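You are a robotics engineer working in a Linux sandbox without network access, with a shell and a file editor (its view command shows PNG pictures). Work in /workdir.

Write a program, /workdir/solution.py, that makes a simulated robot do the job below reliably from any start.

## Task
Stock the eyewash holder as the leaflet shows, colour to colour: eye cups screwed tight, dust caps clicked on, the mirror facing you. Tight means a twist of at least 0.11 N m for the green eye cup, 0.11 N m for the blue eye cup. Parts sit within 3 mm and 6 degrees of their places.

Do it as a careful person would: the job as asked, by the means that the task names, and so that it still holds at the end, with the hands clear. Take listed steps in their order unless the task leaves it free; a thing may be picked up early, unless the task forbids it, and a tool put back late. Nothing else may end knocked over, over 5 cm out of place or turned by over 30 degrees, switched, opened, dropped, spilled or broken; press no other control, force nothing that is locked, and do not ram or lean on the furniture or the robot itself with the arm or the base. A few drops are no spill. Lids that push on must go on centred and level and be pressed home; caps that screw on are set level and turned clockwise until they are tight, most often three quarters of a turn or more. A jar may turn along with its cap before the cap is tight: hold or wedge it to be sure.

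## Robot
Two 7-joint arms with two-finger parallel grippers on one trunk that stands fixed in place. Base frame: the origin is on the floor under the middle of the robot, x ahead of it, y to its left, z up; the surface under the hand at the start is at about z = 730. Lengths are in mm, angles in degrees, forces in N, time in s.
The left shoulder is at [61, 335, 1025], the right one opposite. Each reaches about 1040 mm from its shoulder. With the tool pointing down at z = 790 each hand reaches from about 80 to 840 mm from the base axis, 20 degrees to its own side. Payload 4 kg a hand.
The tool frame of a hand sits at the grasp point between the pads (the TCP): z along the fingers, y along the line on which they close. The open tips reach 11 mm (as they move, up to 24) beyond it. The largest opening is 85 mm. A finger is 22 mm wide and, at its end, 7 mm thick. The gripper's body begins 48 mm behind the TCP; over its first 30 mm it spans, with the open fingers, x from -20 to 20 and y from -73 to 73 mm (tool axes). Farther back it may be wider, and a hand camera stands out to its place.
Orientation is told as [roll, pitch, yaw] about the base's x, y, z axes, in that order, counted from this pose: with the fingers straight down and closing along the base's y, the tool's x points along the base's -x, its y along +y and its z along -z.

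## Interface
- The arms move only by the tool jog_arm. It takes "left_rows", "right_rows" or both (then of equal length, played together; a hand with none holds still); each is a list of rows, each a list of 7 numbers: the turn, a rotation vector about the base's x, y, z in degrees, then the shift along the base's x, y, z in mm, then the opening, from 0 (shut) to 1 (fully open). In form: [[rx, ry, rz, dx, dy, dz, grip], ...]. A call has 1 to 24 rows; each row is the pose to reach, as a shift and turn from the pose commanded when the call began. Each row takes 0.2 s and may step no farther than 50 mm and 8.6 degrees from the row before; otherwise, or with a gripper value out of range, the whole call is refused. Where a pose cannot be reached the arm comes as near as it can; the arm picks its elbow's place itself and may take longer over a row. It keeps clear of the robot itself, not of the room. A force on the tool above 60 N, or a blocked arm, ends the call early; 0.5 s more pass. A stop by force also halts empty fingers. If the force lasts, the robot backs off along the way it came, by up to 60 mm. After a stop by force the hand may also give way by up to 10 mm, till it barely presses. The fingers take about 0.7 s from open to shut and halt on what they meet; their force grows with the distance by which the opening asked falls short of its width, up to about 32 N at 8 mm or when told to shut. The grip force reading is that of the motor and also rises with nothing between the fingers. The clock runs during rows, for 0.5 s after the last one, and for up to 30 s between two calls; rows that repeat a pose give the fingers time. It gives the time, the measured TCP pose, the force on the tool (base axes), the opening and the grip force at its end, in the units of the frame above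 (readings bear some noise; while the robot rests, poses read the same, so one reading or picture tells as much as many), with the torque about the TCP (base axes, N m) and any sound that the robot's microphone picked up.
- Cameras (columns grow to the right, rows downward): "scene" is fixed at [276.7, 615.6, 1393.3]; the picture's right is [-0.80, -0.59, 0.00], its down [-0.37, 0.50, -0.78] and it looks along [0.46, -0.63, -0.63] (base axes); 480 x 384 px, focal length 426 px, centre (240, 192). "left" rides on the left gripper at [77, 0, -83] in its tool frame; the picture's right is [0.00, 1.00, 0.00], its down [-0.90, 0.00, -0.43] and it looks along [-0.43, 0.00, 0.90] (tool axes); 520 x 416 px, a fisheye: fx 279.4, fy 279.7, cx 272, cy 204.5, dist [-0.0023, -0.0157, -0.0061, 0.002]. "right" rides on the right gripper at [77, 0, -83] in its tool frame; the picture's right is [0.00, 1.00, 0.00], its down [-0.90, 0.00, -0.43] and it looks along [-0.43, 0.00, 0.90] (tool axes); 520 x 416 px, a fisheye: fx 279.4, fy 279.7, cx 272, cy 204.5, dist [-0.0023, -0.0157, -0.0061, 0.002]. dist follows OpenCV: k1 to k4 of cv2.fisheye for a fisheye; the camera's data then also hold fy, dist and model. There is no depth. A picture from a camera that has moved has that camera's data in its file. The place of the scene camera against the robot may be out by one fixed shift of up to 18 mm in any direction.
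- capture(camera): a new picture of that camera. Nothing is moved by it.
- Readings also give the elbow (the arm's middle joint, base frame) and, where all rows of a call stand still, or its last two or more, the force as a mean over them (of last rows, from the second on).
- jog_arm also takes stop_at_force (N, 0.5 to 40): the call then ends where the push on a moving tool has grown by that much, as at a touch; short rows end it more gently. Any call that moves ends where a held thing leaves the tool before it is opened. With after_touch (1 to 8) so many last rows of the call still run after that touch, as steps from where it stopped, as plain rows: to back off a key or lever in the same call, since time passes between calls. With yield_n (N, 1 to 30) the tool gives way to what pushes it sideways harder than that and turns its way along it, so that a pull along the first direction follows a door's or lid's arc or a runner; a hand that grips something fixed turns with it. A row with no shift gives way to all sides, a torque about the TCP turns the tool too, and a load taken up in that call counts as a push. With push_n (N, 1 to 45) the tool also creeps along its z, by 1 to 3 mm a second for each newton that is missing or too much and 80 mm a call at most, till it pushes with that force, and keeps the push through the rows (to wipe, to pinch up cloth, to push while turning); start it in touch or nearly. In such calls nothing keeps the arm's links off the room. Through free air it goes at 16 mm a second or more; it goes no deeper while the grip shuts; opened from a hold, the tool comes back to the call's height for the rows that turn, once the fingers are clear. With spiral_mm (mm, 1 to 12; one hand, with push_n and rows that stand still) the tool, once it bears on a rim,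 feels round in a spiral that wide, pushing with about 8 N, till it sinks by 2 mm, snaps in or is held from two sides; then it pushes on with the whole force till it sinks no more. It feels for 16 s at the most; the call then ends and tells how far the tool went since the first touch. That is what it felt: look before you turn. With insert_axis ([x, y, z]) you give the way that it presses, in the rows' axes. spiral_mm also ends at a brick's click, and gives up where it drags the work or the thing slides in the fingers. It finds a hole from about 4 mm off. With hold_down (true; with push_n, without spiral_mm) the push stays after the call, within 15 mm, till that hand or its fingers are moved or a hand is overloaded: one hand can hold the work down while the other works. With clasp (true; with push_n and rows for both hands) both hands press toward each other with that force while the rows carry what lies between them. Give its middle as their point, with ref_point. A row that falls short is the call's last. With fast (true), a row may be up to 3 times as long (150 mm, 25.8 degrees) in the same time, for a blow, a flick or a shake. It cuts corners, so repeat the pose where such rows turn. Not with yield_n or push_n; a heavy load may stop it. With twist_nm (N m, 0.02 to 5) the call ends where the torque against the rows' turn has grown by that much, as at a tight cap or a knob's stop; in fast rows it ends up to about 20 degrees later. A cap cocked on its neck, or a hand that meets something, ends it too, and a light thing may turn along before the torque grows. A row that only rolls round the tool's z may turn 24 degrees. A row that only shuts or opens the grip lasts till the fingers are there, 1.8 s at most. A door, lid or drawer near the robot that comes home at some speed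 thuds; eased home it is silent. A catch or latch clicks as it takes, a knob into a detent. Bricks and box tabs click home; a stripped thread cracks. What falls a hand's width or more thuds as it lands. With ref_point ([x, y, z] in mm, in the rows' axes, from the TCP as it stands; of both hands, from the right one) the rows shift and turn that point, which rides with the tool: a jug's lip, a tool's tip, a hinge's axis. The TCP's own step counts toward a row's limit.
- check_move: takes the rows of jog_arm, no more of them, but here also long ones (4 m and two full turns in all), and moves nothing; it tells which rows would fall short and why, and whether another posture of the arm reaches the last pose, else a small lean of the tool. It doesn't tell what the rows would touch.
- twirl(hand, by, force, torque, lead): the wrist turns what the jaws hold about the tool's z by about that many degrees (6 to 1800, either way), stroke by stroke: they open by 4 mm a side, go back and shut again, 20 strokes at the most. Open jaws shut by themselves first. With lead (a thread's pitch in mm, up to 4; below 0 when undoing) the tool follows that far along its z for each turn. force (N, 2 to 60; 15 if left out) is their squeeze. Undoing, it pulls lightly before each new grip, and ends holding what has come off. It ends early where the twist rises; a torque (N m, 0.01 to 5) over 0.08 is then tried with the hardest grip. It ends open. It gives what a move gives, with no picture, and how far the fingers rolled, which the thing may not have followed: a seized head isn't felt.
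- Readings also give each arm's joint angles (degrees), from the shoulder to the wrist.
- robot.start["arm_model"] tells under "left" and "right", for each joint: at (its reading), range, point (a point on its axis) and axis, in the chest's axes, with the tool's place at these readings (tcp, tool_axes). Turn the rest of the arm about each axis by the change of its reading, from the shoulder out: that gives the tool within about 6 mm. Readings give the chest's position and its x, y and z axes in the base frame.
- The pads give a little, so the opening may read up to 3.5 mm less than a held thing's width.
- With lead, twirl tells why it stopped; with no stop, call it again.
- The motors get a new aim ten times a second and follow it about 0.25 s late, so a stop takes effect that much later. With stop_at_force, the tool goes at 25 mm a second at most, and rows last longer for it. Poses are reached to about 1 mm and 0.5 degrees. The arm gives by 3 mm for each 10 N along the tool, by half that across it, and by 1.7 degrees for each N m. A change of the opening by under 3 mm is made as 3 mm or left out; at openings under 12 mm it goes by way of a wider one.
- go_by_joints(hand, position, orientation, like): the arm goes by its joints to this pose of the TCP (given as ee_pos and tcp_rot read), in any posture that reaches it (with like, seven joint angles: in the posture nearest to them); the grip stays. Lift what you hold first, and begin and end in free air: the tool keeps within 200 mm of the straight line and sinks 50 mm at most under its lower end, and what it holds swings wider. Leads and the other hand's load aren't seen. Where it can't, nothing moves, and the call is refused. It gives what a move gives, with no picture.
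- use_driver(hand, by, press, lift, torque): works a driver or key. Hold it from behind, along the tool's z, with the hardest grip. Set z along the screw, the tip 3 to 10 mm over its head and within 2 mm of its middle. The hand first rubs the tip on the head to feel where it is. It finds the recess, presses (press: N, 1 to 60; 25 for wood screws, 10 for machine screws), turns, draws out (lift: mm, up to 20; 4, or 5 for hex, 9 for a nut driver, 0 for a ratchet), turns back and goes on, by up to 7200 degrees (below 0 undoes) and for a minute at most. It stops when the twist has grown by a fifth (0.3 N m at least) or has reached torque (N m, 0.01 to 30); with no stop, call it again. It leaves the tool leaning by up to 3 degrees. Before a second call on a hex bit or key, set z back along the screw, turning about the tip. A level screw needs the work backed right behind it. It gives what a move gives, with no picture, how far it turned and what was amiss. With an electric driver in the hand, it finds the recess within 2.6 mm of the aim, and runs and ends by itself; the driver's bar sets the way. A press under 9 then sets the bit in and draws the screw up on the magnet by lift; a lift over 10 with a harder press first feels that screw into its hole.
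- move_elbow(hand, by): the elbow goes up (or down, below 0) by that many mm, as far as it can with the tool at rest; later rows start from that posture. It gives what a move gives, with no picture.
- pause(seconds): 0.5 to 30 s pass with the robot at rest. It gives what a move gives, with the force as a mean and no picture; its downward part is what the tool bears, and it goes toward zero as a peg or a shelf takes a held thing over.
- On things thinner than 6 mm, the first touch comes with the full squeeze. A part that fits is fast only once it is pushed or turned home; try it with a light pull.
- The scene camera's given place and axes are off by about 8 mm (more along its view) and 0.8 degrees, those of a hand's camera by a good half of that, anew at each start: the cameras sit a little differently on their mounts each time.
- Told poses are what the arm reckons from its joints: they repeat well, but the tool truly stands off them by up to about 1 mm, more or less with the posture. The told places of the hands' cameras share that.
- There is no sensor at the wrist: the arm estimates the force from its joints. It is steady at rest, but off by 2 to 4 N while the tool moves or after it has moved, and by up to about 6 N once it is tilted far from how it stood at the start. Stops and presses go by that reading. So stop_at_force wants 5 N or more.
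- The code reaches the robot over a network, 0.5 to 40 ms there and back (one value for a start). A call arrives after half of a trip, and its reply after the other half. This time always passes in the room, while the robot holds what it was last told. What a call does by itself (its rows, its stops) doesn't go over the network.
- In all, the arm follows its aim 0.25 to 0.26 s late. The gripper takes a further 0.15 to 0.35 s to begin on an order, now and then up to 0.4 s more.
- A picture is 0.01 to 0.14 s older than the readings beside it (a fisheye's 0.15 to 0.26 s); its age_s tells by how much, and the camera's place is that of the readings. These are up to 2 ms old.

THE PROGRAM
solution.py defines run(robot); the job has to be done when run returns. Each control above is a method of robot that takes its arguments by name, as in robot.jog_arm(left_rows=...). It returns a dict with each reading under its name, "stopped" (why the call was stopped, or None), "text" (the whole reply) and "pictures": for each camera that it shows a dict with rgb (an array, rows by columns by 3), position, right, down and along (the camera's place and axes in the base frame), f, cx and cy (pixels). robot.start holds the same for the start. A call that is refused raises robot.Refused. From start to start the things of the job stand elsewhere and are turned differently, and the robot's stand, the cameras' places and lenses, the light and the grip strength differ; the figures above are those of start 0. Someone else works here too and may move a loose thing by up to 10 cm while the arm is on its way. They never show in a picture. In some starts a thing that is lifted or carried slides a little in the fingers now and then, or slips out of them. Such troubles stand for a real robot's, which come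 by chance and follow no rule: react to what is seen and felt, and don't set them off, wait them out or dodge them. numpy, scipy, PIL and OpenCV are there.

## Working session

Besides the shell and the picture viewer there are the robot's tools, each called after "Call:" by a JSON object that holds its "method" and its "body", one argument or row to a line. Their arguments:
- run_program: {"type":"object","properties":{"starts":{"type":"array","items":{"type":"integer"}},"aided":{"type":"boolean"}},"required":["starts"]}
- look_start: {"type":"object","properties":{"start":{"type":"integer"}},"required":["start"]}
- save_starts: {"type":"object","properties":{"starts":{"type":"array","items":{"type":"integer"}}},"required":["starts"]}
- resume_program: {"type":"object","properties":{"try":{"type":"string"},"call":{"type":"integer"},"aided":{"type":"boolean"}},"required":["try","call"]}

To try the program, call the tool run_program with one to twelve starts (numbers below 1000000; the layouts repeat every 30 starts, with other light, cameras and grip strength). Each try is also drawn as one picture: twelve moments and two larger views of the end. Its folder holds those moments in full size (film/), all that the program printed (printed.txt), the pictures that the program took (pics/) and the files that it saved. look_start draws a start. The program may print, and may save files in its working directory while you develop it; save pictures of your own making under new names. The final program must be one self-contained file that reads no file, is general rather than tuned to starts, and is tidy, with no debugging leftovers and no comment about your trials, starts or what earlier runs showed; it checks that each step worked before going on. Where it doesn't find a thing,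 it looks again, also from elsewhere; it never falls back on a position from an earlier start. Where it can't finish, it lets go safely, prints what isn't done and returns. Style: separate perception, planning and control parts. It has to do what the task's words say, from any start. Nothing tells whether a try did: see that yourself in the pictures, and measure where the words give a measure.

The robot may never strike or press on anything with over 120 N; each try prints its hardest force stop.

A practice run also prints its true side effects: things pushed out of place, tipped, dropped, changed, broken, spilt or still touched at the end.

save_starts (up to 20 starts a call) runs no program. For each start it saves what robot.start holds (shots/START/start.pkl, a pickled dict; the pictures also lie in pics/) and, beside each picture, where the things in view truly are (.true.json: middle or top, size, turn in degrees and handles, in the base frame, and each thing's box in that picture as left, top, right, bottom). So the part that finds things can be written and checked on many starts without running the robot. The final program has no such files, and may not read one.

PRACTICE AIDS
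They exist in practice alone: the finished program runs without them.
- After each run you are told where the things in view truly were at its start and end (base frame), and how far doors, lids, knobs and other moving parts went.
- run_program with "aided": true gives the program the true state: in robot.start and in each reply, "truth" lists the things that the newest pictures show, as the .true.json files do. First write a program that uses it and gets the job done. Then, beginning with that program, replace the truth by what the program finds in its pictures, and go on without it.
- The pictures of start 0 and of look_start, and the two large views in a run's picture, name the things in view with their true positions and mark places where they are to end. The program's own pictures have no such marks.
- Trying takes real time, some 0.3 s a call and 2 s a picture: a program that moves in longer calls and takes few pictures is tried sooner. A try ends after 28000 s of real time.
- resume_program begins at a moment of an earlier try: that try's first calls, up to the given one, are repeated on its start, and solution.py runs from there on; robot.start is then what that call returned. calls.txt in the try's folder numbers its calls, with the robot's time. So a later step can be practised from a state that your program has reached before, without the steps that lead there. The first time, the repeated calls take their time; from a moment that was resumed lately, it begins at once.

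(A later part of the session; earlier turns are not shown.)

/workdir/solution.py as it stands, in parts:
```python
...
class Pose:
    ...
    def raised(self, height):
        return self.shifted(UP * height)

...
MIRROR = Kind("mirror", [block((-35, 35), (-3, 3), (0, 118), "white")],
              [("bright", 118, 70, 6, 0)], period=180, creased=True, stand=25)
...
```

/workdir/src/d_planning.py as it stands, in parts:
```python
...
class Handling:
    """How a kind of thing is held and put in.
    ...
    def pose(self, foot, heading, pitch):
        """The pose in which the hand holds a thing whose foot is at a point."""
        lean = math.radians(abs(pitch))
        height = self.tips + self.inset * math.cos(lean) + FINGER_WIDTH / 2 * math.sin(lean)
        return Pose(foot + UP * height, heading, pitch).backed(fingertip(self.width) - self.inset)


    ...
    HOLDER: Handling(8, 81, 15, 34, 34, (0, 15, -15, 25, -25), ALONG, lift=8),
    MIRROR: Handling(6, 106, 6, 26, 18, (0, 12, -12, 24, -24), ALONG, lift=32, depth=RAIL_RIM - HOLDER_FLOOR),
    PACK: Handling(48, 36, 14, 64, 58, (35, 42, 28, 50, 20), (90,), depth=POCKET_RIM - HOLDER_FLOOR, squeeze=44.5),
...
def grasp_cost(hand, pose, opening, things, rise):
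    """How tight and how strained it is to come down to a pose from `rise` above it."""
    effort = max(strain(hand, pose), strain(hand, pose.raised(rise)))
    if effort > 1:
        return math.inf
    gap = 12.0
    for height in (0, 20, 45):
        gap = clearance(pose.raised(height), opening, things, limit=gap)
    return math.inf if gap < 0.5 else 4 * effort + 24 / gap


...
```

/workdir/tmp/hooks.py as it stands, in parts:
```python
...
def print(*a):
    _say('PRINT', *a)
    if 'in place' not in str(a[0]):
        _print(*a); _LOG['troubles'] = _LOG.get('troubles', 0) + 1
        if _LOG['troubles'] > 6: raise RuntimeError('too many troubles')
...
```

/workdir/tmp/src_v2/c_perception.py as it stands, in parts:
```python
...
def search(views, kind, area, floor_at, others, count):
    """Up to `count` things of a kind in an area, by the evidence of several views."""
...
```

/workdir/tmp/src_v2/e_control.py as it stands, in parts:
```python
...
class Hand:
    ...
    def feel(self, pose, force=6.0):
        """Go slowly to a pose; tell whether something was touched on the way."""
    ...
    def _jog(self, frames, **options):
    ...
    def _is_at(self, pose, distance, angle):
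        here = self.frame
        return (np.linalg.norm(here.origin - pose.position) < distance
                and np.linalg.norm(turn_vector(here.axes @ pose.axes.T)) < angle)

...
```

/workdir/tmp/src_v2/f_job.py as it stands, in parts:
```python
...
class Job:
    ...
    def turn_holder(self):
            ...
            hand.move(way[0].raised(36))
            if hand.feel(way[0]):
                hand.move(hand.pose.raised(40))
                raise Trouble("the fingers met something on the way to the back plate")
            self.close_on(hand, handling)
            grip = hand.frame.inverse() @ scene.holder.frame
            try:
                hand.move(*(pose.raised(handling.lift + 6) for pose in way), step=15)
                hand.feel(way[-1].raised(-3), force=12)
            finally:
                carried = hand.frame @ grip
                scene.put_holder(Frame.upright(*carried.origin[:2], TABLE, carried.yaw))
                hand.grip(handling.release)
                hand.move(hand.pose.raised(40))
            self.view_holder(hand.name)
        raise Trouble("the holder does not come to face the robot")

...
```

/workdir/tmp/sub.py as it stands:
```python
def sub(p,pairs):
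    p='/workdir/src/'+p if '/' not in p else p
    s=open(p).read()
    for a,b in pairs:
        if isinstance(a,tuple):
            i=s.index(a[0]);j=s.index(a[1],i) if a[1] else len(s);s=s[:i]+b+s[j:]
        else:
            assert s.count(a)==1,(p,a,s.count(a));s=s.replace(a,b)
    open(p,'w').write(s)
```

```bash
cd /workdir && cat src/e_control.py; cat tmp/hooks.py; cat tmp/build.sh
```

```text
# ======================================================================================
# Control
# ======================================================================================

ROWS_PER_CALL = 24


class Link:
    """The robot together with its newest readings and what it has heard."""

    def __init__(self, robot):
        self.robot = robot
        self.readings = robot.start
        self.sounds = []

    def call(self, tool, **arguments):
        try:
            self.readings = getattr(self.robot, tool)(**arguments)
        except self.robot.Refused as refusal:
            raise Trouble(f"{tool} was refused: {refusal}") from refusal
        if self.readings.get("heard"):
            self.sounds.append(str(self.readings["heard"]))
        return self.readings


class Hand:
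    """One arm with its gripper and camera."""

    def __init__(self, link, name):
        self.link, self.name, self.side = link, name, SIDE[name]
        self.opening = min(FULL_OPENING, self.width)
        self.pose = Pose(self.frame.origin, spin=-180.0 * self.side)
        self.aim = self.frame
        self.camera = Camera()
        self.load = None

    def reading(self, key):
        return self.link.readings[f"{self.name}_{key}"]

    @property
    def width(self):
        return float(self.reading("grip_width"))

    @property
    def flipped(self):
        """Whether the wrist has gone through its stretched pose, so that it bends the wrong way."""
        return self.reading("joint angles")[5] < 0

    @property
    def frame(self):
        turn = Rotation.from_euler("xyz", self.reading("tcp_rot"), degrees=True).as_matrix()
        return Frame(vec(*self.reading("ee_pos")), turn @ FINGERS_DOWN)

    def look(self):
        self.link.call("pause", seconds=0.5)
        picture = self.link.robot.capture(camera=self.name)["pictures"][self.name]
        return View(picture, self.frame, self.width, self.camera)

    def grip(self, opening):
        self.opening = opening
        self._jog([self.aim])
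        return self.width

    def move(self, *poses, step=45.0, opening=None):
        """Go through the poses in straight lines, slowing down at each."""
        if opening is not None:
            self.opening = opening
        stops = (self.pose,) + poses
        rows = [pose for a, b in zip(stops, stops[1:]) for pose in _eased(a, b, step)]
        for first in range(0, len(rows), ROWS_PER_CALL - 4):
            batch = rows[first:first + ROWS_PER_CALL - 4]
            stopped = self._jog([pose.frame for pose in batch])
            self.pose = batch[-1]
            if stopped:
                self._take_stock()
                raise Trouble(f"the {self.name} arm was stopped: {stopped}")
        self._arrive(poses[-1])

    def feel(self, pose, force=6.0):
        """Go slowly to a pose; tell whether something was touched on the way."""
        count = int(np.clip(math.ceil(self.pose.gap(pose)[0] / 5), 1, ROWS_PER_CALL))
        rows = [self.pose.toward(pose, (i + 1) / count).frame for i in range(count)]
        touched = bool(self._jog(rows, stop_at_force=force))
        self.pose = pose
        if touched:
            self._take_stock()
        return touched

    def bring(self, point, target):
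        """Correct the hand sideways until a point of its tool frame is over a target."""
        for _ in range(4):
            miss = (target - self.frame.out(point)) * [1, 1, 0]
            if np.linalg.norm(miss) < 0.3:
                return
            self.pose = self.pose.shifted(miss)
            self._jog([self.pose.frame] * 2)

    def press(self, force, enough):
        """Push down step by step until `enough` says so or the force is reached; then let up."""
        start = self.pose
        for _ in range(30):
            if enough() or self.reading("force")[2] > force:
                break
            self.pose = self.pose.raised(-3)
            if self._jog([self.pose.frame] * 2):
                self._take_stock()
                break
        self.move(start.raised(3), step=10)

    def screw(self, angle, torque):
        """Turn what is held along its thread; tell how far the fingers rolled and whether it got tight."""
        rolled, stopped, wrist = 0.0, None, self.reading("joint angles")[6]
        for _ in range(4):
            if stopped or rolled > abs(angle) - 30:
                break
            reply = self.link.call("twirl", hand=self.name, by=math.copysign(abs(angle) - rolled, angle), force=20,
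                                   torque=torque, lead=math.copysign(THREAD_PITCH, angle))
            rolled, stopped = rolled + abs(reply["fingers rolled"]), reply["stopped"]
        turned = (wrist - self.reading("joint angles")[6]) * self.side
        self.pose = replace(self.pose, heading=self.pose.heading + turned)
        self._take_stock()
        self.opening = self.width
        return rolled, "torque" in (stopped or "")

    def tug(self):
        """Pull lightly at what is between the fingers; tell whether it holds fast."""
        self.grip(0)
        start = self.pose
        fast = self.feel(start.raised(12))
        self.feel(start)
        return fast

    def come_free(self):
        """Rise with care.  Whatever holds the hand back is let go."""
        if not self.load and self.width > 2 and self.reading("grip_force") > 3:
            self.grip(min(FULL_OPENING, self.width + 9))
        if self.feel(self.pose.raised(45), force=12) and self.load:
            self.load = None
            self.come_free()

    def take_posture(self, pose):
        """Go to a pose by the joints, into the posture with the elbow up and out."""
        angles = Rotation.from_matrix(pose.axes @ FINGERS_DOWN).as_euler("xyz", degrees=True)
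        self.link.call("go_by_joints", hand=self.name, position=pose.position.tolist(),
                       orientation=angles.tolist(), like=arm_joints(self.name, pose).tolist())
        self.pose, self.aim = pose, self.frame

    def _jog(self, frames, **options):
        grip = float(np.clip(self.opening / FULL_OPENING, 0, 1))
        rows = [[*turn_vector(f.axes @ self.aim.axes.T).tolist(), *(f.origin - self.aim.origin).tolist(), grip]
                for f in frames]
        reply = self.link.call("jog_arm", **{f"{self.name}_rows": rows}, **options)
        self.aim = frames[-1]
        if reply["stopped"] and "left the tool" in reply["stopped"]:
            self.load = None
            self._take_stock()
            raise Trouble("it slipped out of the fingers")
        return reply["stopped"]

    def _take_stock(self):
        """Go on from where the hand really is."""
        self.aim = self.frame
        twist = (self.aim.axes @ self.pose.axes.T)
        heading = self.pose.heading + math.degrees(math.atan2(twist[1, 0], twist[0, 0]))
        self.pose = replace(self.pose, position=self.aim.origin, heading=heading)

    def _is_at(self, pose, distance, angle):
        here = self.frame
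        return (np.linalg.norm(here.origin - pose.position) < distance
                and np.linalg.norm(turn_vector(here.axes @ pose.axes.T)) < angle)

    def _arrive(self, pose):
        """Take out a small error that is left at the end of a move; a large one is trouble."""
        if not self._is_at(pose, 1.6, 0.5) and self._is_at(pose, 12, 4):
            self.aim = self.frame
            self._jog([pose.frame] * 2)
        if not self._is_at(pose, 4, 2):
            self._take_stock()
            raise Trouble(f"the {self.name} arm fell short")


def _eased(start, end, step):
    """Poses one row apart from start to end, with a half step at either end."""
    distance, angle = start.gap(end)
    count = math.ceil(max(distance / step, angle / (8.0 * min(1.0, step / 30)), 1e-6))
    shares = [(i + 0.5) / count for i in range(count)] + [1.0]
    return [start.toward(end, share) for share in shares]


# ---- development hooks
import pickle as _pk, time as _time, traceback as _tb
np.set_printoptions(suppress=True, precision=1, linewidth=200)
cv2.setNumThreads(1)
_LOG = dict(views=[], n=0, job=None, lines=[])
def _say(*a):
    j = _LOG['job']
    _LOG['lines'].append(f"[{_LOG['n']} t={j.link.readings.get('time', 0):.0f} v{len(_LOG['views']) - 1}] " + ' '.join(str(x) for x in a))
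def _wrap(owner, name, after):
    f = getattr(owner, name) if not isinstance(owner, dict) else owner[name]
    def g(*a, **k):
        r = f(*a, **k); after(r, *a, **k); return r
    if isinstance(owner, dict): owner[name] = g
    else: setattr(owner, name, g)
def _plain(t): return (t.kind.name, t.frame.origin, t.frame.axes)
def _called(r, link, tool, **k):
    _LOG['n'] += 1
    for h in _LOG['job'].hands.values() if hasattr(_LOG['job'], 'hands') else ():
        if f'{h.name}_rows' in k or k.get('hand') == h.name:
            _LOG.setdefault('joints', []).append(f"{_LOG['n']} {tool[:3]} {h.name} {h.frame.origin.round()} {vec(*h.reading('tcp_rot')).round()} J {vec(*h.reading('joint angles')).round()} E {vec(*h.reading('elbow')).round()}")
    if r.get('heard') or (r.get('stopped') and 'stop_at_force' not in k): _say('CALL', tool, r.get('stopped'), r.get('heard'))
    elif r.get('stopped') and 'as much as was asked' not in r['stopped']: _say('CALL', tool, r.get('stopped'))
def _looked(v, hand):
    _LOG['n'] += 1; sc = _LOG['job'].scene; _LOG['last'] = v
    _LOG['views'].append(dict({k: x for k, x in v.lens.items() if k != 'rgb'}, hand=hand.name, tool=(v.tool.origin, v.tool.axes), width=hand.width, mount=hand.camera.mount, grey=hand.camera.grey,
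        things=[_plain(t) for t in sc.things()], load=hand.load and _plain(hand.load.thing(v.tool)), truth=_LOG.get('truth')))
    if hand.load and _LOG.get('truth'):
        th = hand.load.thing(v.tool); t = min(_LOG['truth'], key=lambda t: np.linalg.norm(vec(*t['centre']) - th.middle))
        d = (vec(*t['centre']) - th.middle); _say('  TRUE', t['name'], 'off(tool)', d @ v.tool.axes, 'dz %.1f' % d[2], 'tilt', t['tilt'], 'w', hand.width)
_wrap(Link, 'call', _called); _wrap(Hand, 'look', _looked)
_follow = Scene.follow
def _f(self, view, thing, hiding=()):
    b = thing.frame; m = measure(view, thing, [*self.things(thing, *self.trays), *hiding]); r = _follow(self, view, thing, hiding)
    _say('  follow', thing.kind.name, r, 'score %.2f sight %.2f' % (m.score, m.in_sight), thing.frame.origin, 'd', (thing.frame.origin - b.origin)[:2], 'yaw %.1f' % thing.frame.yaw); return r
Scene.follow = _f
_wrap(globals(), 'tab_turn', lambda r, *a: abs(r) > 2 and _say('  spin', r))
_wrap(Job, 'look_while_holding', lambda r, *a: _say('  inhand', r))
_wrap(globals(), 'calibrate', lambda r, views: _say('calibrate', len(views), r[0], 'score %.2f' % r[1]))
_wrap(globals(), 'choose_part', lambda r, *a: _say('choose', r[0].kind.name, r[0].frame.origin, r[1]))
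_wrap(Job, 'survey', lambda r, j, *a: _say('survey', [(t.kind.name, t.frame.origin[:2].round().tolist(), round(t.frame.yaw), round(t.score, 2)) for t in j.scene.things()]))
_wrap(Hand, 'feel', lambda r, h, p, force=6: _say('  feel', h.name, r, 'target', p.position, 'at', h.frame.origin, 'F', h.reading('force')))
_wrap(Hand, 'grip', lambda r, h, o: _say('  grip', h.name, o, '->', r))
_wrap(Hand, 'bring', lambda r, h, pt, t: _say('  bring miss', (t - h.frame.out(pt))[:2], 'cmd-meas', h.pose.position - h.frame.origin))
_wrap(Hand, 'screw', lambda r, h, *a: _say('  screw', r, h.frame.origin))
_wrap(Hand, 'press', lambda r, h, *a: _say('  press done', h.frame.origin))
_print = print
def print(*a):
    _say('PRINT', *a)
    if 'in place' not in str(a[0]):
        _print(*a); _LOG['troubles'] = _LOG.get('troubles', 0) + 1
        if _LOG['troubles'] > 6: raise RuntimeError('too many troubles')
_init = Job.__init__
class _Robot:
    def __init__(self, r): self._r = r
    def __getattr__(self, k): return getattr(self._r, k)
    def capture(self, **k):
        r = self._r.capture(**k); _LOG['truth'] = r.get('truth'); return r
def _confirm(self, hand, slot):
    _c(self, hand, slot); v = _LOG['last']; t = self.scene.stocked[slot]; m = measure(v, t, self.scene.things(t, *self.scene.trays), span=3)
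    _say('  confirm score %.2f sight %.2f' % (m.score, m.in_sight), (m.frame.origin - self.seat(slot).origin)[:2])
_wrap(Scene, 'misses', lambda r, sc, v, t: (lambda m: _say('  inspect', t.kind.name, 'score %.2f sight %.2f' % (m.score, m.in_sight), r))(measure(v, t, sc.things(t, *sc.trays), span=3)))
_wrap(Hand, 'take_posture', lambda r, h, p: _say('  posture', h.name))
def _i(self, robot): robot = _Robot(robot); _LOG['job'] = self; _init(self, robot); self.slots = [s for i, s in enumerate(self.slots) if ONLY is None or i in ONLY]
Job.__init__ = _i
_run = run
def run(robot):
    t0 = _time.process_time()
    try: _run(robot)
    except Exception: _say(_tb.format_exc()); _print(_tb.format_exc()[-200:])
    _print('time', _LOG['job'].link.readings.get('time'), 'cpu %.0f' % (_time.process_time() - t0))
    open('joints.txt', 'w').write('\n'.join(_LOG.get('joints', [])))
    open('log.txt', 'w').write('\n'.join(_LOG['lines'])); _pk.dump(_LOG['views'], open('views.pkl', 'wb'))
def _rim(r, sc, view, kind, seat, depth):
    ms = [measure(view, Thing(kind, seat.shifted(UP * rise)), sc.things(*sc.trays), span=4) for rise in (0, depth)]
    _say('  on_rim', r, [('%.2f %.2f' % (m.score, m.in_sight), (m.frame.origin - seat.origin)[:2]) for m in ms], [(t['centre'], t['tilt']) for t in _LOG.get('truth') or [] if 'pack' in t['name']])
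_wrap(Scene, 'on_rim', _rim)
#!/bin/bash
# usage: build.sh [ONLY expr]
cd /workdir; cat src/[a-z]_*.py > solution.py
if [ "$1" != final ]; then echo "ONLY = ${1:-None}" >> solution.py; cat tmp/hooks.py >> solution.py; fi
python -m py_compile solution.py && wc -l solution.py
```

```bash
cd /workdir && cat > tmp/q.py <<'EOF'
import glob,re,collections
import numpy as np
D=collections.defaultdict(list)
for f in sorted(glob.glob('runs/*/log.txt')):
    if int(f[5:8])<20: continue
    cur=None
    for l in open(f):
        if ' choose ' in l: cur=[]; 
        m=re.search(r'TRUE (.*?) off\(tool\) \[(.*?)\] dz (\S+) tilt (\S+)',l)
        if m and cur is not None:
            if not cur: D[re.sub(r'\d|green|blue|yellow|pink','',m[1]).strip()].append((f[5:-8],cur))
            cur.append(float(m[3]))
for k,v in D.items():
    print(k,len(v))
    for n,c in v:
        if min(c)<-2.5: print('    ',n,c[:6])
EOF
python tmp/q.py | head -120
```

```text
eyewash bottle 212
     021_start0 [52.1, -133.1, -102.7]
     026_start15 [-0.3, -5.8, -6.3, -5.7, -5.6]
     027_start13 [-133.1, -103.5]
     027_start13 [-154.6, -125.0]
     027_start14 [-132.3, -102.8]
     027_start14 [-155.3, -125.5]
     027_start22 [-132.5, -102.6]
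     027_start22 [-156.1, -125.5]
     027_start23 [-20.9, -20.8, -20.5, -20.5, -20.7, -20.1]
     027_start23 [-133.2, -103.2]
     027_start23 [-155.8, -125.4]
     027_start24 [-132.6, -102.4]
     027_start24 [-154.3, -124.6]
     027_start9 [-132.8, -102.2]
     027_start9 [-155.1, -125.0]
     028_start13 [-133.1, -103.4]
     028_start13 [-155.1, -125.9]
     028_start22 [-132.5, -102.6]
     028_start22 [-154.6, -124.5]
     028_start23 [-132.8, -103.0]
     028_start23 [-155.4, -125.1]
     028_start24 [-133.3, -103.1]
     028_start24 [-155.4, -125.7]
     028_start26 [-132.5, -102.5]
     028_start26 [-155.2, -125.3]
     028_start27 [-133.3, -103.8]
     028_start27 [-155.0, -125.3]
     028_start29 [-132.9, -103.0]
     028_start29 [-155.2, -124.8]
     029_start120 [-132.6, -102.6]
     029_start120 [-154.9, -126.1]
     029_start121 [-132.5, -102.7]
     029_start121 [-155.4, -124.6]
     029_start122 [-133.2, -103.3]
     029_start122 [-154.7, -124.9]
     029_start123 [-132.6, -102.8]
     029_start123 [-155.4, -125.1]
     029_start124 [-133.8, -102.9]
     029_start124 [-155.9, -125.9]
     029_start125 [-132.5, -102.4]
     029_start125 [-154.1, -124.5]
     029_start126 [-133.0, -102.8]
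     029_start126 [-155.2, -125.4]
     029_start127 [-132.9, -103.4]
     029_start127 [-154.9, -125.2]
     029_start128 [-133.2, -103.1, -78.3, -101.9]
     029_start128 [-155.5, -125.2]
     029_start130 [-132.8, -102.5]
     029_start130 [-154.5, -124.2]
     029_start131 [-132.6, -102.8]
     029_start131 [-155.3, -124.9]
     029_start132 [-133.1, -103.6]
     029_start132 [-155.5, -125.8]
     031_start307 [-132.3, -102.9]
     031_start307 [-155.6, -126.0]
     033_start605 [-133.1, -102.8]
     033_start605 [-154.7, -125.0]
     033_start608 [-133.8, -103.2, -103.0, -103.4]
     033_start608 [-155.6, -125.6]
     033_start617 [-132.7, -103.1]
     033_start617 [-155.5, -125.1]
     033_start618 [-133.0, -102.8]
     033_start618 [-155.1, -125.3]
     033_start620 [-133.6, -103.3]
     033_start620 [-155.5, -125.2]
     033_start621 [-132.5, -102.2]
     033_start621 [-155.6, -125.6]
     033_start623 [-132.9, -102.9, -77.8]
     033_start623 [-155.1, -125.0]
     033_start624 [-133.0, -102.8]
     033_start624 [-155.3, -125.7]
     033_start626 [-132.9, -103.3]
     033_start626 [-155.4, -125.6]
     033_start627 [-132.6, -102.8]
     033_start627 [-155.5, -125.1]
     033_start629 [-133.6, -103.3]
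     033_start629 [-155.3, -125.6]
     034_start631 [-0.2, -0.3, -4.6]
     034_start631 [-132.1, -102.2, -101.8]
     034_start631 [-132.2, -102.6]
     034_start631 [-155.1, -125.1, -124.4]
     034_start631 [-154.4, -124.8]
     034_start637 [-132.3, -102.4, -103.2]
     034_start637 [-132.9, -103.2]
     034_start637 [-154.8, -124.8, -125.3]
     034_start637 [-155.1, -125.4]
     034_start650 [-3.3, -3.3]
     034_start650 [-133.3, -103.6]
     034_start650 [-155.1, -125.4, -125.0]
     034_start650 [-154.2, -124.3]
eye cup 61
     026_start13 [4.4, -2.7, -2.7]
pod 449
     021_start0 [20.0, -131.8, -102.2]
     021_start0 [31.4, -155.7, -126.0]
     021_start1 [19.9, -133.5, -103.5]
     021_start1 [31.4, -155.7, -125.9]
     021_start16 [20.2, -132.7, -102.6]
     021_start16 [31.4, -155.3, -125.2]
     021_start2 [19.9, -133.1, -102.7]
     021_start2 [31.5, -155.1, -125.4]
     021_start21 [20.0, -133.5, -103.4]
     021_start21 [31.4, -156.0, -125.9]
     021_start28 [-0.1, -2.7, -1.9]
     021_start4 [19.9, -132.7, -102.8]
     021_start4 [31.3, -155.6, -125.6]
     021_start5 [19.9, -132.4, -102.5]
     021_start5 [31.4, -155.4, -125.4]
     025_start4 [20.0, -132.8, -102.7]
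     025_start4 [31.4, -155.0, -124.6]
     025_start5 [19.9, -133.3, -104.3]
     025_start5 [31.2, -154.8, -124.7]
     026_start13 [19.9, -132.8, -102.6]
     026_start13 [31.4, -155.0, -125.4]
     026_start14 [19.5, -133.2, -102.6]
     026_start14 [31.3, -155.7, -125.8]
     026_start15 [19.9, -132.5, -102.4]
     026_start15 [31.4, -154.2, -124.0]
     026_start17 [19.9, -132.8, -104.1]
```

```bash
cd /workdir && cat > tmp/q.py <<'EOF'
import glob,re,collections
D=collections.defaultdict(list)
for f in sorted(glob.glob('runs/*/log.txt')):
    if int(f[5:8])<20: continue
    cur=None
    for l in open(f):
        c=re.search(r' choose (.*?) \[',l)
        if c: cur=[]; kind=c[1].split()[-1]
        m=re.search(r'TRUE (.*?) off\(tool\) \[(.*?)\] dz (\S+) tilt (\S+)',l)
        if m and cur is not None and kind in m[1] and abs(float(m[3]))<40:
            if not cur: D[kind].append((f[5:-8],cur))
            cur.append(float(m[3]))
for k,v in D.items():
    print(k,len(v))
    for n,c in v:
        if min(c)<-2.5: print('    ',n,c[:6])
EOF
python tmp/q.py | head -70; grep -h -i "left the tool" runs/*/log.txt | wc -l; grep -i -l "slipped" runs/*/log.txt runs/*/printed.txt
```

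```text
bottle 126
     026_start15 [-0.3, -5.8, -6.3, -5.7, -5.6]
     027_start23 [-20.9, -20.8, -20.5, -20.5, -20.7, -20.1]
     034_start631 [-0.2, -0.3, -4.6]
     034_start650 [-3.3, -3.3]
cup 61
     026_start13 [4.4, -2.7, -2.7]
cap 57
mirror 75
     029_start128 [-4.0, -4.1]
     033_start617 [-5.8, -6.1]
     035_start631 [-5.2, -5.2, -4.6]
     035_start631 [-0.2, -0.7, -4.2]
     035_start673 [-2.7, -3.5, -3.2]
     035_start688 [-3.3, -3.9, -3.0]
     036_start664 [-5.0, -5.5, -5.4, -4.8]
pod 417
     021_start28 [-0.1, -2.7, -1.9]
     033_start608 [-3.1, -2.6, -2.9]
pack 115
     026_start15 [-0.2, -7.0, -6.7, -5.7, -4.3]
     034_start631 [-5.1, -5.2, -4.3]
6
runs/028_start22/log.txt
runs/028_start29/log.txt
runs/035_start673/log.txt
runs/036_start631/log.txt
runs/036_start650/log.txt
runs/028_start22/printed.txt
runs/028_start29/printed.txt
runs/035_start673/printed.txt
runs/036_start631/printed.txt
runs/036_start650/printed.txt
runs/037_start905/printed.txt
runs/037_start909/printed.txt
```

```bash
cd /workdir && export OMP_NUM_THREADS=1 && python - <<'EOF'
import sys; sys.path.insert(0,'tmp')
from sub import sub
sub('d_planning.py',[("MIRROR: Handling(6, 106, 6, 26, 18,","MIRROR: Handling(6, 90, 14, 26, 9,"),("math.inf if gap < 0.5 else","math.inf if gap < 0.4 else")])
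EOF
grep -h "grip .* 0.0 -> [5-9]\." runs/033*/log.txt | awk '{print $NF}' | sort | uniq -c; tmp/build.sh "[6]"; cat runs/038_start905/printed.txt | tail -5
```

```text
      8 6.0
      3 6.1
      1 7.9
      5 8.0
      5 8.1
2036 solution.py
left_tcp_rot [-0.1, 0.0, 89.6]
left_force [-0.9, 0.1, 1.1]
left_grip_width 0.0
left_joint angles [25.9, 54.2, -14.6, 33.8, 11.9, 92.8, 56.4]
[{'name': 'mirror', 'centre': [609.0, 10.0, 779.0], 'size': [70.0, 6.0, 118.0], 'yaw': 117.0, 'tilt': 91, 'foot_top_z': [742.0, 815.0]}]
```

Call:
{"method": "run_program", "body": {
  "starts": [631,650,673,905],
  "aided": true
}}

```text
start 631: the program ran to its end; ended at 122 s after 76 calls; force stops 0; side effects: none; picture: runs/039_start631/film.png
truly, at the start (base frame, mm): eyewash holder middle [594.0, 20.0, 786.0], turned 41.0 degrees; green eyewash bottle middle [654.0, 308.0, 799.0], turned -88.0 degrees; pink pod middle [498.0, 365.0, 775.0], turned -88.0 degrees; pink pod middle [496.0, 415.0, 775.0], turned -88.0 degrees; pink pod middle [548.0, 367.0, 775.0], turned -88.0 degrees; pink pod middle [546.0, 417.0, 775.0], turned -88.0 degrees; eye pad pack middle [604.0, 397.0, 765.0], turned -88.0 degrees; blue eyewash bottle middle [786.0, -222.0, 795.0], turned 108.0 degrees; yellow pod middle [441.0, -279.0, 775.0], turned -100.0 degrees; yellow pod middle [432.0, -328.0, 775.0], turned -100.0 degrees; yellow pod middle [490.0, -288.0, 775.0], turned -100.0 degrees; yellow pod middle [481.0, -337.0, 775.0], turned -100.0 degrees; eye pad pack middle [542.0, -325.0, 765.0], turned -100.0 degrees; mirror middle [661.0, 404.0, 793.0], turned -88.0 degrees; green eye cup middle [582.0, 298.0, 755.0], turned -88.0 degrees; green dust cap middle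 [508.0, 299.0, 743.0], turned -88.0 degrees
truly, at the end (base frame, mm): eyewash holder middle [581.0, 21.0, 786.0], turned -90.0 degrees; green eyewash bottle middle [654.0, 308.0, 799.0], turned -88.0 degrees; pink pod middle [497.0, 365.0, 775.0], turned -88.0 degrees; pink pod middle [495.0, 415.0, 775.0], turned -88.0 degrees; pink pod middle [547.0, 367.0, 775.0], turned -88.0 degrees; pink pod middle [545.0, 417.0, 775.0], turned -88.0 degrees; eye pad pack middle [604.0, 397.0, 765.0], turned -88.0 degrees; blue eyewash bottle middle [786.0, -222.0, 795.0], turned 108.0 degrees; yellow pod middle [441.0, -279.0, 775.0], turned -100.0 degrees; yellow pod middle [432.0, -328.0, 775.0], turned -100.0 degrees; yellow pod middle [490.0, -288.0, 775.0], turned -100.0 degrees; yellow pod middle [481.0, -337.0, 775.0], turned -100.0 degrees; eye pad pack middle [542.0, -325.0, 765.0], turned -100.0 degrees; mirror middle [625.0, 21.0, 797.0], turned -90.0 degrees; green eye cup middle [582.0, 298.0, 755.0], turned -88.0 degrees; green dust cap middle [508.0, 299.0, 743.0], turned -88.0 degrees
The holder is stocked.
time 122.2 cpu 10

start 650: the program ran to its end; ended at 144 s after 93 calls; force stops 0; side effects: none; picture: runs/039_start650/film.png
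truly, at the start (base frame, mm): eyewash holder middle [616.0, -154.0, 786.0], turned -19.0 degrees; green eyewash bottle middle [719.0, 73.0, 795.0], turned 115.0 degrees; pink pod middle [445.0, 198.0, 775.0], turned -90.0 degrees; pink pod middle [445.0, 248.0, 775.0], turned -90.0 degrees; pink pod middle [495.0, 198.0, 775.0], turned -90.0 degrees; pink pod middle [495.0, 248.0, 775.0], turned -90.0 degrees; eye pad pack middle [553.0, 227.0, 765.0], turned -90.0 degrees; blue eyewash bottle middle [669.0, -376.0, 799.0], turned -101.0 degrees; yellow pod middle [505.0, -409.0, 775.0], turned -101.0 degrees; yellow pod middle [496.0, -458.0, 775.0], turned -101.0 degrees; yellow pod middle [555.0, -418.0, 775.0], turned -101.0 degrees; yellow pod middle [545.0, -467.0, 775.0], turned -101.0 degrees; eye pad pack middle [606.0, -456.0, 765.0], turned -101.0 degrees; mirror middle [609.0, 232.0, 793.0], turned -90.0 degrees; green eye cup middle [527.0, 129.0, 755.0], turned -90.0 degrees; green dust cap middle [453.0, 132.0, 743.0], turned -90.0 degrees
truly, at the end (base frame, mm): eyewash holder middle [590.0, -79.0, 786.0], turned -90.0 degrees; green eyewash bottle middle [719.0, 73.0, 795.0], turned 115.0 degrees; pink pod middle [444.0, 198.0, 775.0], turned -89.0 degrees; pink pod middle [443.0, 248.0, 775.0], turned -89.0 degrees; pink pod middle [494.0, 198.0, 775.0], turned -89.0 degrees; pink pod middle [493.0, 248.0, 775.0], turned -89.0 degrees; eye pad pack middle [551.0, 227.0, 765.0], turned -89.0 degrees; blue eyewash bottle middle [669.0, -376.0, 799.0], turned -101.0 degrees; yellow pod middle [505.0, -409.0, 775.0], turned -101.0 degrees; yellow pod middle [496.0, -458.0, 775.0], turned -101.0 degrees; yellow pod middle [555.0, -418.0,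 775.0], turned -101.0 degrees; yellow pod middle [545.0, -467.0, 775.0], turned -101.0 degrees; eye pad pack middle [606.0, -456.0, 765.0], turned -101.0 degrees; mirror middle [634.0, -79.0, 797.0], turned -90.0 degrees; green eye cup middle [526.0, 129.0, 755.0], turned -89.0 degrees; green dust cap middle [452.0, 132.0, 743.0], turned -89.0 degrees
turning the holder: the right arm fell short.
The holder is stocked.
time 143.6 cpu 11

start 673: the program ran to its end; ended at 126 s after 80 calls; force stops 0; side effects: none; picture: runs/039_start673/film.png
truly, at the start (base frame, mm): eyewash holder middle [633.0, -43.0, 786.0], turned -10.0 degrees; green eyewash bottle middle [752.0, 154.0, 795.0], turned 82.0 degrees; pink pod middle [496.0, 224.0, 775.0], turned -95.0 degrees; pink pod middle [500.0, 274.0, 775.0], turned -95.0 degrees; pink pod middle [546.0, 220.0, 775.0], turned -95.0 degrees; pink pod middle [550.0, 270.0, 775.0], turned -95.0 degrees; eye pad pack middle [606.0, 243.0, 765.0], turned -95.0 degrees; blue eyewash bottle middle [768.0, -252.0, 795.0], turned 162.0 degrees; yellow pod middle [497.0, -440.0, 775.0], turned -76.0 degrees; yellow pod middle [509.0, -489.0, 775.0], turned -76.0 degrees; yellow pod middle [545.0, -428.0, 775.0], turned -76.0 degrees; yellow pod middle [557.0, -476.0, 775.0], turned -76.0 degrees; eye pad pack middle [608.0, -441.0, 765.0], turned -76.0 degrees; mirror middle [663.0, 243.0, 793.0], turned -95.0 degrees; green eye cup middle [572.0, 147.0, 755.0], turned -95.0 degrees; green dust cap middle [499.0, 157.0, 743.0], turned -95.0 degrees
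truly, at the end (base frame, mm): eyewash holder middle [581.0, -80.0, 786.0], turned -90.0 degrees; green eyewash bottle middle [752.0, 154.0, 795.0], turned 82.0 degrees; pink pod middle [495.0, 224.0, 775.0], turned -94.0 degrees; pink pod middle [499.0, 274.0, 775.0], turned -94.0 degrees; pink pod middle [545.0, 220.0, 775.0], turned -94.0 degrees; pink pod middle [548.0, 270.0, 775.0], turned -94.0 degrees; eye pad pack middle [605.0, 243.0, 765.0], turned -94.0 degrees; blue eyewash bottle middle [768.0, -252.0, 795.0], turned 162.0 degrees; yellow pod middle [497.0, -440.0, 775.0], turned -76.0 degrees; yellow pod middle [509.0, -489.0, 775.0], turned -76.0 degrees; yellow pod middle [545.0, -428.0, 775.0], turned -76.0 degrees; yellow pod middle [557.0, -476.0, 775.0], turned -76.0 degrees; eye pad pack middle [608.0, -441.0, 765.0], turned -76.0 degrees; mirror middle [626.0, -81.0, 797.0], turned -90.0 degrees; green eye cup middle [571.0, 148.0, 755.0], turned -94.0 degrees; green dust cap middle [498.0, 157.0, 743.0], turned -94.0 degrees
The holder is stocked.
time 125.5 cpu 10

start 905: the program ran to its end; ended at 117 s after 69 calls; force stops 0; side effects: none; picture: runs/039_start905/film.png
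truly, at the start (base frame, mm): eyewash holder middle [606.0, -18.0, 786.0], turned 161.0 degrees; green eyewash bottle middle [724.0, 146.0, 795.0], turned -9.0 degrees; pink pod middle [518.0, 322.0, 775.0], turned -90.0 degrees; pink pod middle [518.0, 372.0, 775.0], turned -90.0 degrees; pink pod middle [568.0, 322.0, 775.0], turned -90.0 degrees; pink pod middle [568.0, 372.0, 775.0], turned -90.0 degrees; eye pad pack middle [626.0, 351.0, 765.0], turned -90.0 degrees; blue eyewash bottle middle [747.0, -219.0, 795.0], turned 77.0 degrees; yellow pod middle [464.0, -306.0, 775.0], turned -90.0 degrees; yellow pod middle [464.0, -356.0, 775.0], turned -90.0 degrees; yellow pod middle [514.0, -306.0, 775.0], turned -90.0 degrees; yellow pod middle [514.0, -356.0, 775.0], turned -90.0 degrees; eye pad pack middle [572.0, -334.0, 765.0], turned -90.0 degrees; mirror middle [682.0, 356.0, 793.0], turned -90.0 degrees; green eye cup middle [600.0, 253.0, 755.0], turned -90.0 degrees; green dust cap middle [526.0, 256.0, 743.0], turned -90.0 degrees
truly, at the end (base frame, mm): eyewash holder middle [583.0, 3.0, 786.0], turned -90.0 degrees; green eyewash bottle middle [724.0, 156.0, 795.0], turned -20.0 degrees; pink pod middle [516.0, 322.0, 775.0], turned -90.0 degrees; pink pod middle [516.0, 372.0, 775.0], turned -90.0 degrees; pink pod middle [566.0, 322.0, 775.0], turned -90.0 degrees; pink pod middle [566.0, 372.0, 775.0], turned -90.0 degrees; eye pad pack middle [624.0, 351.0, 765.0], turned -90.0 degrees; blue eyewash bottle middle [747.0, -219.0, 795.0], turned 77.0 degrees; yellow pod middle [464.0, -306.0, 775.0], turned -90.0 degrees; yellow pod middle [464.0, -356.0, 775.0], turned -90.0 degrees; yellow pod middle [514.0, -306.0, 775.0], turned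 -90.0 degrees; yellow pod middle [514.0, -356.0, 775.0], turned -90.0 degrees; eye pad pack middle [572.0, -334.0, 765.0], turned -90.0 degrees; mirror middle [626.0, 4.0, 797.0], turned -90.0 degrees; green eye cup middle [599.0, 253.0, 755.0], turned -90.0 degrees; green dust cap middle [525.0, 256.0, 743.0], turned -90.0 degrees
The holder is stocked.
time 116.8 cpu 9
```

```bash
cd /workdir && for s in 631 650 673 905; do echo == $s; sed -n '/choose mirror/,$p' runs/039_start$s/log.txt | grep -v -e inhand -e "follow holder" | cut -c1-170; done; grep -B8 -A3 "fell short" runs/039_start650/log.txt | cut -c1-200
```

```text
== 631
[41 t=72 v8] choose mirror [660.2 404.  734. ] Transfer(hand='left', pitch=0, take=0, put=0, cost=50.69228722661906)
[45 t=78 v9]   follow mirror True score 0.46 sight 1.00 [659.3 403.2 734. ] d [-0.9 -0.8] yaw -88.8
[47 t=82 v9]   feel left False target [659.3 403.2 848.4] at [660.  403.3 848.9] F [-0.4, 0.4, 0.4]
[49 t=83 v10]   bring miss [-0.  -0.2] cmd-meas [-0.7 -0.1 -0.5]
[50 t=84 v10]   grip left 0.0 -> 5.9
[55 t=91 v11]   TRUE mirror off(tool) [-1.8  0.1  5.2] dz -5.2 tilt 0 w 5.9
[58 t=95 v12]   TRUE mirror off(tool) [-1.1 -0.6  4.6] dz -4.6 tilt 0 w 5.9
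[63 t=100 v12]   bring miss [-0.4 -0.6] cmd-meas [-0.5 -1.2  0.3]
[64 t=103 v12]   feel left True target [625.9  18.9 846.9] at [625.9  19.4 860.4] F [-1.1, 0.8, 1.6]
[65 t=104 v12]   grip left 9 -> 9.6
[68 t=107 v13]   follow mirror True score 0.75 sight 0.91 [625.3  20.1 738. ] d [-0.6  0.8] yaw -90.2
[68 t=107 v13] PRINT The mirror is in place.
[75 t=118 v15]   inspect mirror score 0.42 sight 0.92 False
[76 t=122 v15] PRINT The holder is stocked.
== 650
[57 t=91 v12] choose mirror [608.2 231.4 734. ] Transfer(hand='left', pitch=12, take=0, put=0, cost=51.10119970654403)
[61 t=98 v13]   follow mirror True score 0.49 sight 1.00 [608.8 232.3 734. ] d [0.5 1. ] yaw -88.6
[63 t=102 v13]   feel left False target [608.7 234.5 850.2] at [609.3 234.6 850.6] F [-1.2, -0.9, -1.2]
[66 t=104 v14]   bring miss [-0.1 -0.2] cmd-meas [-0.7 -0.4 -0.5]
[67 t=106 v14]   grip left 0.0 -> 6.0
[71 t=112 v15]   TRUE mirror off(tool) [-0.1  0.1  2.8] dz -2.8 tilt 0 w 6.0
[74 t=115 v16]   TRUE mirror off(tool) [-0.1  0.2  3.7] dz -3.6 tilt 0 w 6.0
[77 t=118 v16]   bring miss [ 0.2 -0.2] cmd-meas [-0.6 -0.3 -0.6]
[78 t=122 v16]   feel left True target [633.9 -76.2 848.7] at [634.1 -75.9 861. ] F [-2.0, -0.7, -1.0]
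[79 t=123 v16]   grip left 9 -> 10.0
[82 t=126 v17]   follow mirror True score 0.81 sight 0.98 [634.9 -77.8 738. ] d [-0.5  1. ] yaw -90.3
[82 t=126 v17] PRINT The mirror is in place.
[91 t=140 v19]   inspect mirror score 0.46 sight 0.92 False
[93 t=144 v19] PRINT The holder is stocked.
== 673
[41 t=72 v8] choose mirror [662.2 243.2 734. ] Transfer(hand='left', pitch=12, take=0, put=0, cost=51.1208420363491)
[45 t=79 v9]   follow mirror True score 0.57 sight 1.00 [661.2 243.1 734. ] d [-0.9 -0.1] yaw -94.0
[47 t=83 v9]   feel left False target [661.4 245.3 850.2] at [661.4 245.2 849.8] F [0.1, 0.2, 0.2]
[53 t=88 v10]   bring miss [ 0.2 -0.4] cmd-meas [ 0.4 -0.5  0.4]
[54 t=89 v10]   grip left 0.0 -> 6.1
[58 t=95 v11]   TRUE mirror off(tool) [-0.6 -0.2 -0.5] dz 0.4 tilt 0 w 6.1
[61 t=99 v12]   TRUE mirror off(tool) [-0.7 -0.3 -0.5] dz 0.3 tilt 0 w 6.1
[67 t=105 v12]   bring miss [0.5 0.4] cmd-meas [0.1 0.4 0.2]
[68 t=108 v12]   feel left True target [625.6 -78.8 847.8] at [625.8 -78.7 861.5] F [-1.1, 1.1, 1.1]
[69 t=110 v12]   grip left 9 -> 10.1
[72 t=112 v13]   follow mirror True score 0.78 sight 0.98 [626.  -80.7 738. ] d [0.4 0.2] yaw -89.9
[72 t=112 v13] PRINT The mirror is in place.
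[79 t=123 v15]   inspect mirror score 0.43 sight 0.92 False
[80 t=126 v15] PRINT The holder is stocked.
== 905
[35 t=69 v7] choose mirror [681.3 356.8 734. ] Transfer(hand='left', pitch=0, take=0, put=0, cost=50.697159733474095)
[38 t=74 v8]   follow mirror True score 0.60 sight 1.00 [680.3 356.4 734. ] d [-1.  -0.4] yaw -89.8
[40 t=78 v8]   feel left False target [680.3 356.4 848.4] at [680.3 356.7 847.6] F [0.9, 0.6, -0.5]
[42 t=79 v9]   bring miss [ 0.2 -0.1] cmd-meas [-0. -0.  0.]
[43 t=80 v9]   grip left 0.0 -> 6.1
[48 t=87 v10]   TRUE mirror off(tool) [0.3 0.  0.4] dz -0.4 tilt 0 w 6.1
[51 t=90 v11]   TRUE mirror off(tool) [-0.3  0.6 -0.3] dz 0.3 tilt 0 w 6.1
[56 t=95 v11]   bring miss [-0.4 -0. ] cmd-meas [-0.6 -0.1  0.1]
[57 t=99 v11]   feel left True target [627.5   3.3 846.4] at [627.6   3.7 860.8] F [0.2, 1.8, -0.2]
[58 t=100 v11]   grip left 9 -> 9.5
[61 t=103 v12]   follow mirror True score 0.86 sight 0.96 [627.    3.5 738. ] d [-0.   0.6] yaw -90.0
[61 t=103 v12] PRINT The mirror is in place.
[68 t=114 v14]   inspect mirror score 0.36 sight 0.91 False
[69 t=117 v14] PRINT The holder is stocked.
[2 t=15 v-1]   posture right
[11 t=25 v2] calibrate 3 [-1.   1.3 -3.1 -0.2 -0.  -0.4] score 0.91
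[22 t=38 v5] calibrate 3 [ 2.   2.2 -2.5 -0.  -0.  -0.1] score 0.84
[22 t=38 v5] survey [('holder', [617.0, -157.0], -19, 1.0), ('mirror', [608.0, 231.0], -90, 0.68), ('tray', [522.0, 192.0], -89, 0.58), ('tray', [583.0, -417.0], -101, 0.57)]
[26 t=49 v6]   follow holder True score 0.66 sight 0.87 [ 616.2 -156.3  730. ] d [-0.7  0.4] yaw -18.6
[28 t=53 v6]   feel right False target [636.4 -99.  835.5] at [635.6 -98.  835.1] F [1.4, 1.5, 0.2]
[29 t=54 v6]   grip right 0.0 -> 8.0
[33 t=64 v6]   grip right 34 -> 33.6
[35 t=66 v6] PRINT turning the holder: the right arm fell short.
[36 t=68 v6]   feel right False target [649.5 -82.5 932.5] at [649.1 -81.8 933.1] F [1.9, 1.0, -2.0]
[57 t=91 v12] survey [('holder', [591.0, -81.0], -90, 1.0), ('mirror', [608.0, 231.0], -90, 0.68), ('tray', [522.0, 192.0], -89, 0.58), ('tray', [583.0, -417.0], -101, 0.57)]
[57 t=91 v12] choose mirror [608.2 231.4 734. ] Transfer(hand='left', pitch=12, take=0, put=0, cost=51.10119970654403)
```

```bash
cd /workdir && grep -E "^(2[6-9]|3[0-6]) " runs/039_start650/joints.txt; grep -l "fell short" runs/03[3-9]*/printed.txt; cat src/a_geometry.py | sed -n 1,220p
```

```text
27 jog right [635. -99. 870.] [ -0.  -0. 161.] J [  6.  56. -39.  59.  32.  74. -58.] E [ 407. -299. 1261.]
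28 jog right [636. -98. 835.] [ -0.  -0. 161.] J [  6.  59. -39.  61.  34.  70. -60.] E [ 417. -300. 1246.]
29 jog right [635. -99. 835.] [ -0.  -0. 161.] J [  6.  59. -39.  61.  34.  70. -60.] E [ 416. -300. 1247.]
30 jog right [677. -84. 851.] [ -0.  -0. 114.] J [ 12.  62. -29.  46.  26.  77. -99.] E [ 422. -258. 1228.]
31 jog right [652. -92. 847.] [-0.  0. 91.] J [  12.   58.  -26.   55.   23.   72. -123.] E [ 407. -262. 1253.]
32 jog right [650. -82. 848.] [-0.  0. 89.] J [  13.   57.  -25.   55.   22.   72. -125.] E [ 406. -257. 1254.]
33 jog right [649. -82. 848.] [ 0.  0. 90.] J [  13.   58.  -25.   55.   22.   72. -125.] E [ 406. -256. 1253.]
34 jog right [649. -81. 891.] [ 0. -0. 89.] J [  13.   55.  -25.   50.   21.   78. -124.] E [ 397. -256. 1266.]
35 jog right [649. -82. 888.] [-0. -0. 89.] J [  13.   55.  -25.   52.   21.   76. -124.] E [ 395. -257. 1268.]
36 jog right [649. -82. 933.] [-0. -0. 89.] J [  14.   53.  -25.   47.   20.   82. -123.] E [ 387. -255. 1279.]
runs/039_start650/printed.txt
"""Stock an eyewash holder with two arms.

The holder is first turned to face the robot.  Then, in the leaflet's order, come the bottles,
the eye cups, the dust caps, the mirror, the yellow pods, the pink pods and the eye pad packs.

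Parts of this file: geometry, models, perception, planning, control, and the job itself.
Lengths are in mm, angles in degrees, forces in N.
"""
import itertools
import math
from collections import Counter
from contextlib import suppress
from dataclasses import dataclass, field, replace
from functools import cached_property, lru_cache

import cv2
import numpy as np
from scipy.optimize import least_squares
from scipy.spatial.transform import Rotation

# ======================================================================================
# Geometry
# ======================================================================================

TABLE = 730.0
UP = np.array([0.0, 0.0, 1.0])
FINGERS_DOWN = np.diag([-1.0, 1.0, -1.0])
SIDE = {"left": 1, "right": -1}


class Trouble(Exception):
    """A step did not work out."""


def vec(*values):
    return np.array(values, float)


def unit(v):
    return v / (np.linalg.norm(v, axis=-1, keepdims=True) + 1e-12)


def wrap(angle, period=360.0):
    return (angle + period / 2) % period - period / 2


def ramp(values, zero, one):
    return np.clip((values - zero) / (one - zero), 0, 1)


def about_z(angle):
    c, s = math.cos(math.radians(angle)), math.sin(math.radians(angle))
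    return np.array([[c, -s, 0], [s, c, 0], [0, 0, 1.0]])


def about_y(angle):
    c, s = math.cos(math.radians(angle)), math.sin(math.radians(angle))
    return np.array([[c, 0, s], [0, 1.0, 0], [-s, 0, c]])


def turned_by(vector):
    return cv2.Rodrigues(np.radians(np.asarray(vector, float)))[0]


def turn_vector(matrix):
    return Rotation.from_matrix(matrix).as_rotvec(degrees=True)


@dataclass(frozen=True, eq=False)
class Frame:
    """A place with its axes (the columns of `axes`)."""
    origin: np.ndarray
    axes: np.ndarray

    @staticmethod
    def upright(x, y, z, yaw=0.0):
        return Frame(vec(x, y, z), about_z(yaw))

    def __matmul__(self, other):
        return Frame(self.out(other.origin), self.axes @ other.axes)

    def inverse(self):
        return Frame(-self.origin @ self.axes, self.axes.T)

    def out(self, points):
        return np.asarray(points) @ self.axes.T + self.origin

    def into(self, points):
        return (np.asarray(points) - self.origin) @ self.axes

    def shifted(self, shift):
        return Frame(self.origin + shift, self.axes)

    @property
    def yaw(self):
        return math.degrees(math.atan2(self.axes[1, 0], self.axes[0, 0]))


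@dataclass(frozen=True, eq=False)
class Pose:
    """A pose of a hand.  The fingers lean by `pitch` from straight down toward `heading`.

    With `spin` 0 the camera is on the upper, leading side; with +-180 it is underneath.
    """
    position: np.ndarray
    heading: float = 0.0
    pitch: float = 0.0
    spin: float = 0.0

    @property
    def axes(self):
        return about_z(self.heading) @ about_y(-self.pitch) @ about_z(180 + self.spin) @ FINGERS_DOWN

    @property
    def frame(self):
        return Frame(self.position, self.axes)

    def at(self, position):
        return replace(self, position=np.array(position, float))

    def shifted(self, shift):
        return self.at(self.position + shift)

    def raised(self, height):
        return self.shifted(UP * height)

    def backed(self, distance):
        return self.shifted(-self.axes[:, 2] * distance)

    def toward(self, other, share):
        def mix(a, b):
            return a + (b - a) * share
        return Pose(mix(self.position, other.position), mix(self.heading, other.heading),
                    mix(self.pitch, other.pitch), mix(self.spin, other.spin))

    def gap(self, other):
        """Distance and (at most) the angle on the way to another pose."""
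        angle = math.hypot(abs(other.heading - self.heading) + abs(other.spin - self.spin),
                           other.pitch - self.pitch)
        return float(np.linalg.norm(other.position - self.position)), angle


UPPER_ARM, FOREARM, WRIST_TO_TCP = 420.8, 314.4, 309.5


def shoulder(hand):
    return vec(60, 330 * SIDE[hand], 1025)


def arm_joints(hand, pose, swivel=20.0):
    """Joint angles for a pose with the elbow up and a little out, or None if out of reach."""
    side, axes = SIDE[hand], pose.axes
    to_wrist = pose.position - WRIST_TO_TCP * axes[:, 2] - shoulder(hand)
    span = np.linalg.norm(to_wrist)
    if not UPPER_ARM - FOREARM < span < UPPER_ARM + FOREARM:
        return None
    along = to_wrist / span
    above = unit(UP - along[2] * along)
    outward = np.cross(above, along) * side
    foot = (UPPER_ARM ** 2 - FOREARM ** 2 + span ** 2) / (2 * span)
    lift = math.cos(math.radians(swivel)) * above + math.sin(math.radians(swivel)) * outward
    elbow = along * foot + math.sqrt(UPPER_ARM ** 2 - foot ** 2) * lift
    upper, fore = elbow / UPPER_ARM, (to_wrist - elbow) / FOREARM
    hinge = unit(np.cross(upper, fore))
    at_elbow = np.column_stack([np.cross(hinge, upper), hinge, upper])
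    bend = math.degrees(math.acos(upper @ fore))
    at_wrist = (at_elbow @ about_y(bend)).T @ axes @ about_z(180)
    angles = np.r_[_zyz(at_elbow), bend, _zyz(at_wrist)]
    return angles * [-side, 1, side, 1, side, 1, side]


def _zyz(m):
    return np.degrees([math.atan2(m[1, 2], m[0, 2]), math.acos(np.clip(m[2, 2], -1, 1)),
                       math.atan2(m[2, 1], -m[2, 0])])
```

```bash
cd /workdir && export OMP_NUM_THREADS=1 && python - <<'EOF'
import sys; sys.path.insert(0,'tmp')
from sub import sub
sub('d_planning.py',[("    MIRROR: Handling(6, 90, 14, 26, 9,","    # Behind the seated mirror a finger has hardly any room: it ends at the back plate and opens only a little.\n    MIRROR: Handling(6, 92, 13, 26, 9,")])
sub('e_control.py',[("""        if not self._is_at(pose, 1.6, 0.5) and self._is_at(pose, 12, 4):
            self.aim = self.frame
            self._jog([pose.frame] * 2)
""","""        for tolerance in ((1.6, 0.5), (4, 2)):
            if not self._is_at(pose, *tolerance) and self._is_at(pose, 12, 4):
                self.aim = self.frame
                self._jog([pose.frame] * 2)
""")])
sub('f_job.py',[("""                hand.feel(way[-1].raised(-3), force=12)
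            finally:
""","""            finally:
                hand.feel(hand.pose.raised(-handling.lift - 9), force=12)
""")])
EOF
tmp/build.sh final && python tmp/lint.py; awk 'length>120' solution.py | wc -l; python tmp/t_job.py 0 | tail -3; tmp/build.sh final
```

```text
1959 solution.py
used once: ['__matmul__']
long lines []
0
24 12s [] [] []
26 12s [] [] []
28 12s [] [] []
1959 solution.py
```

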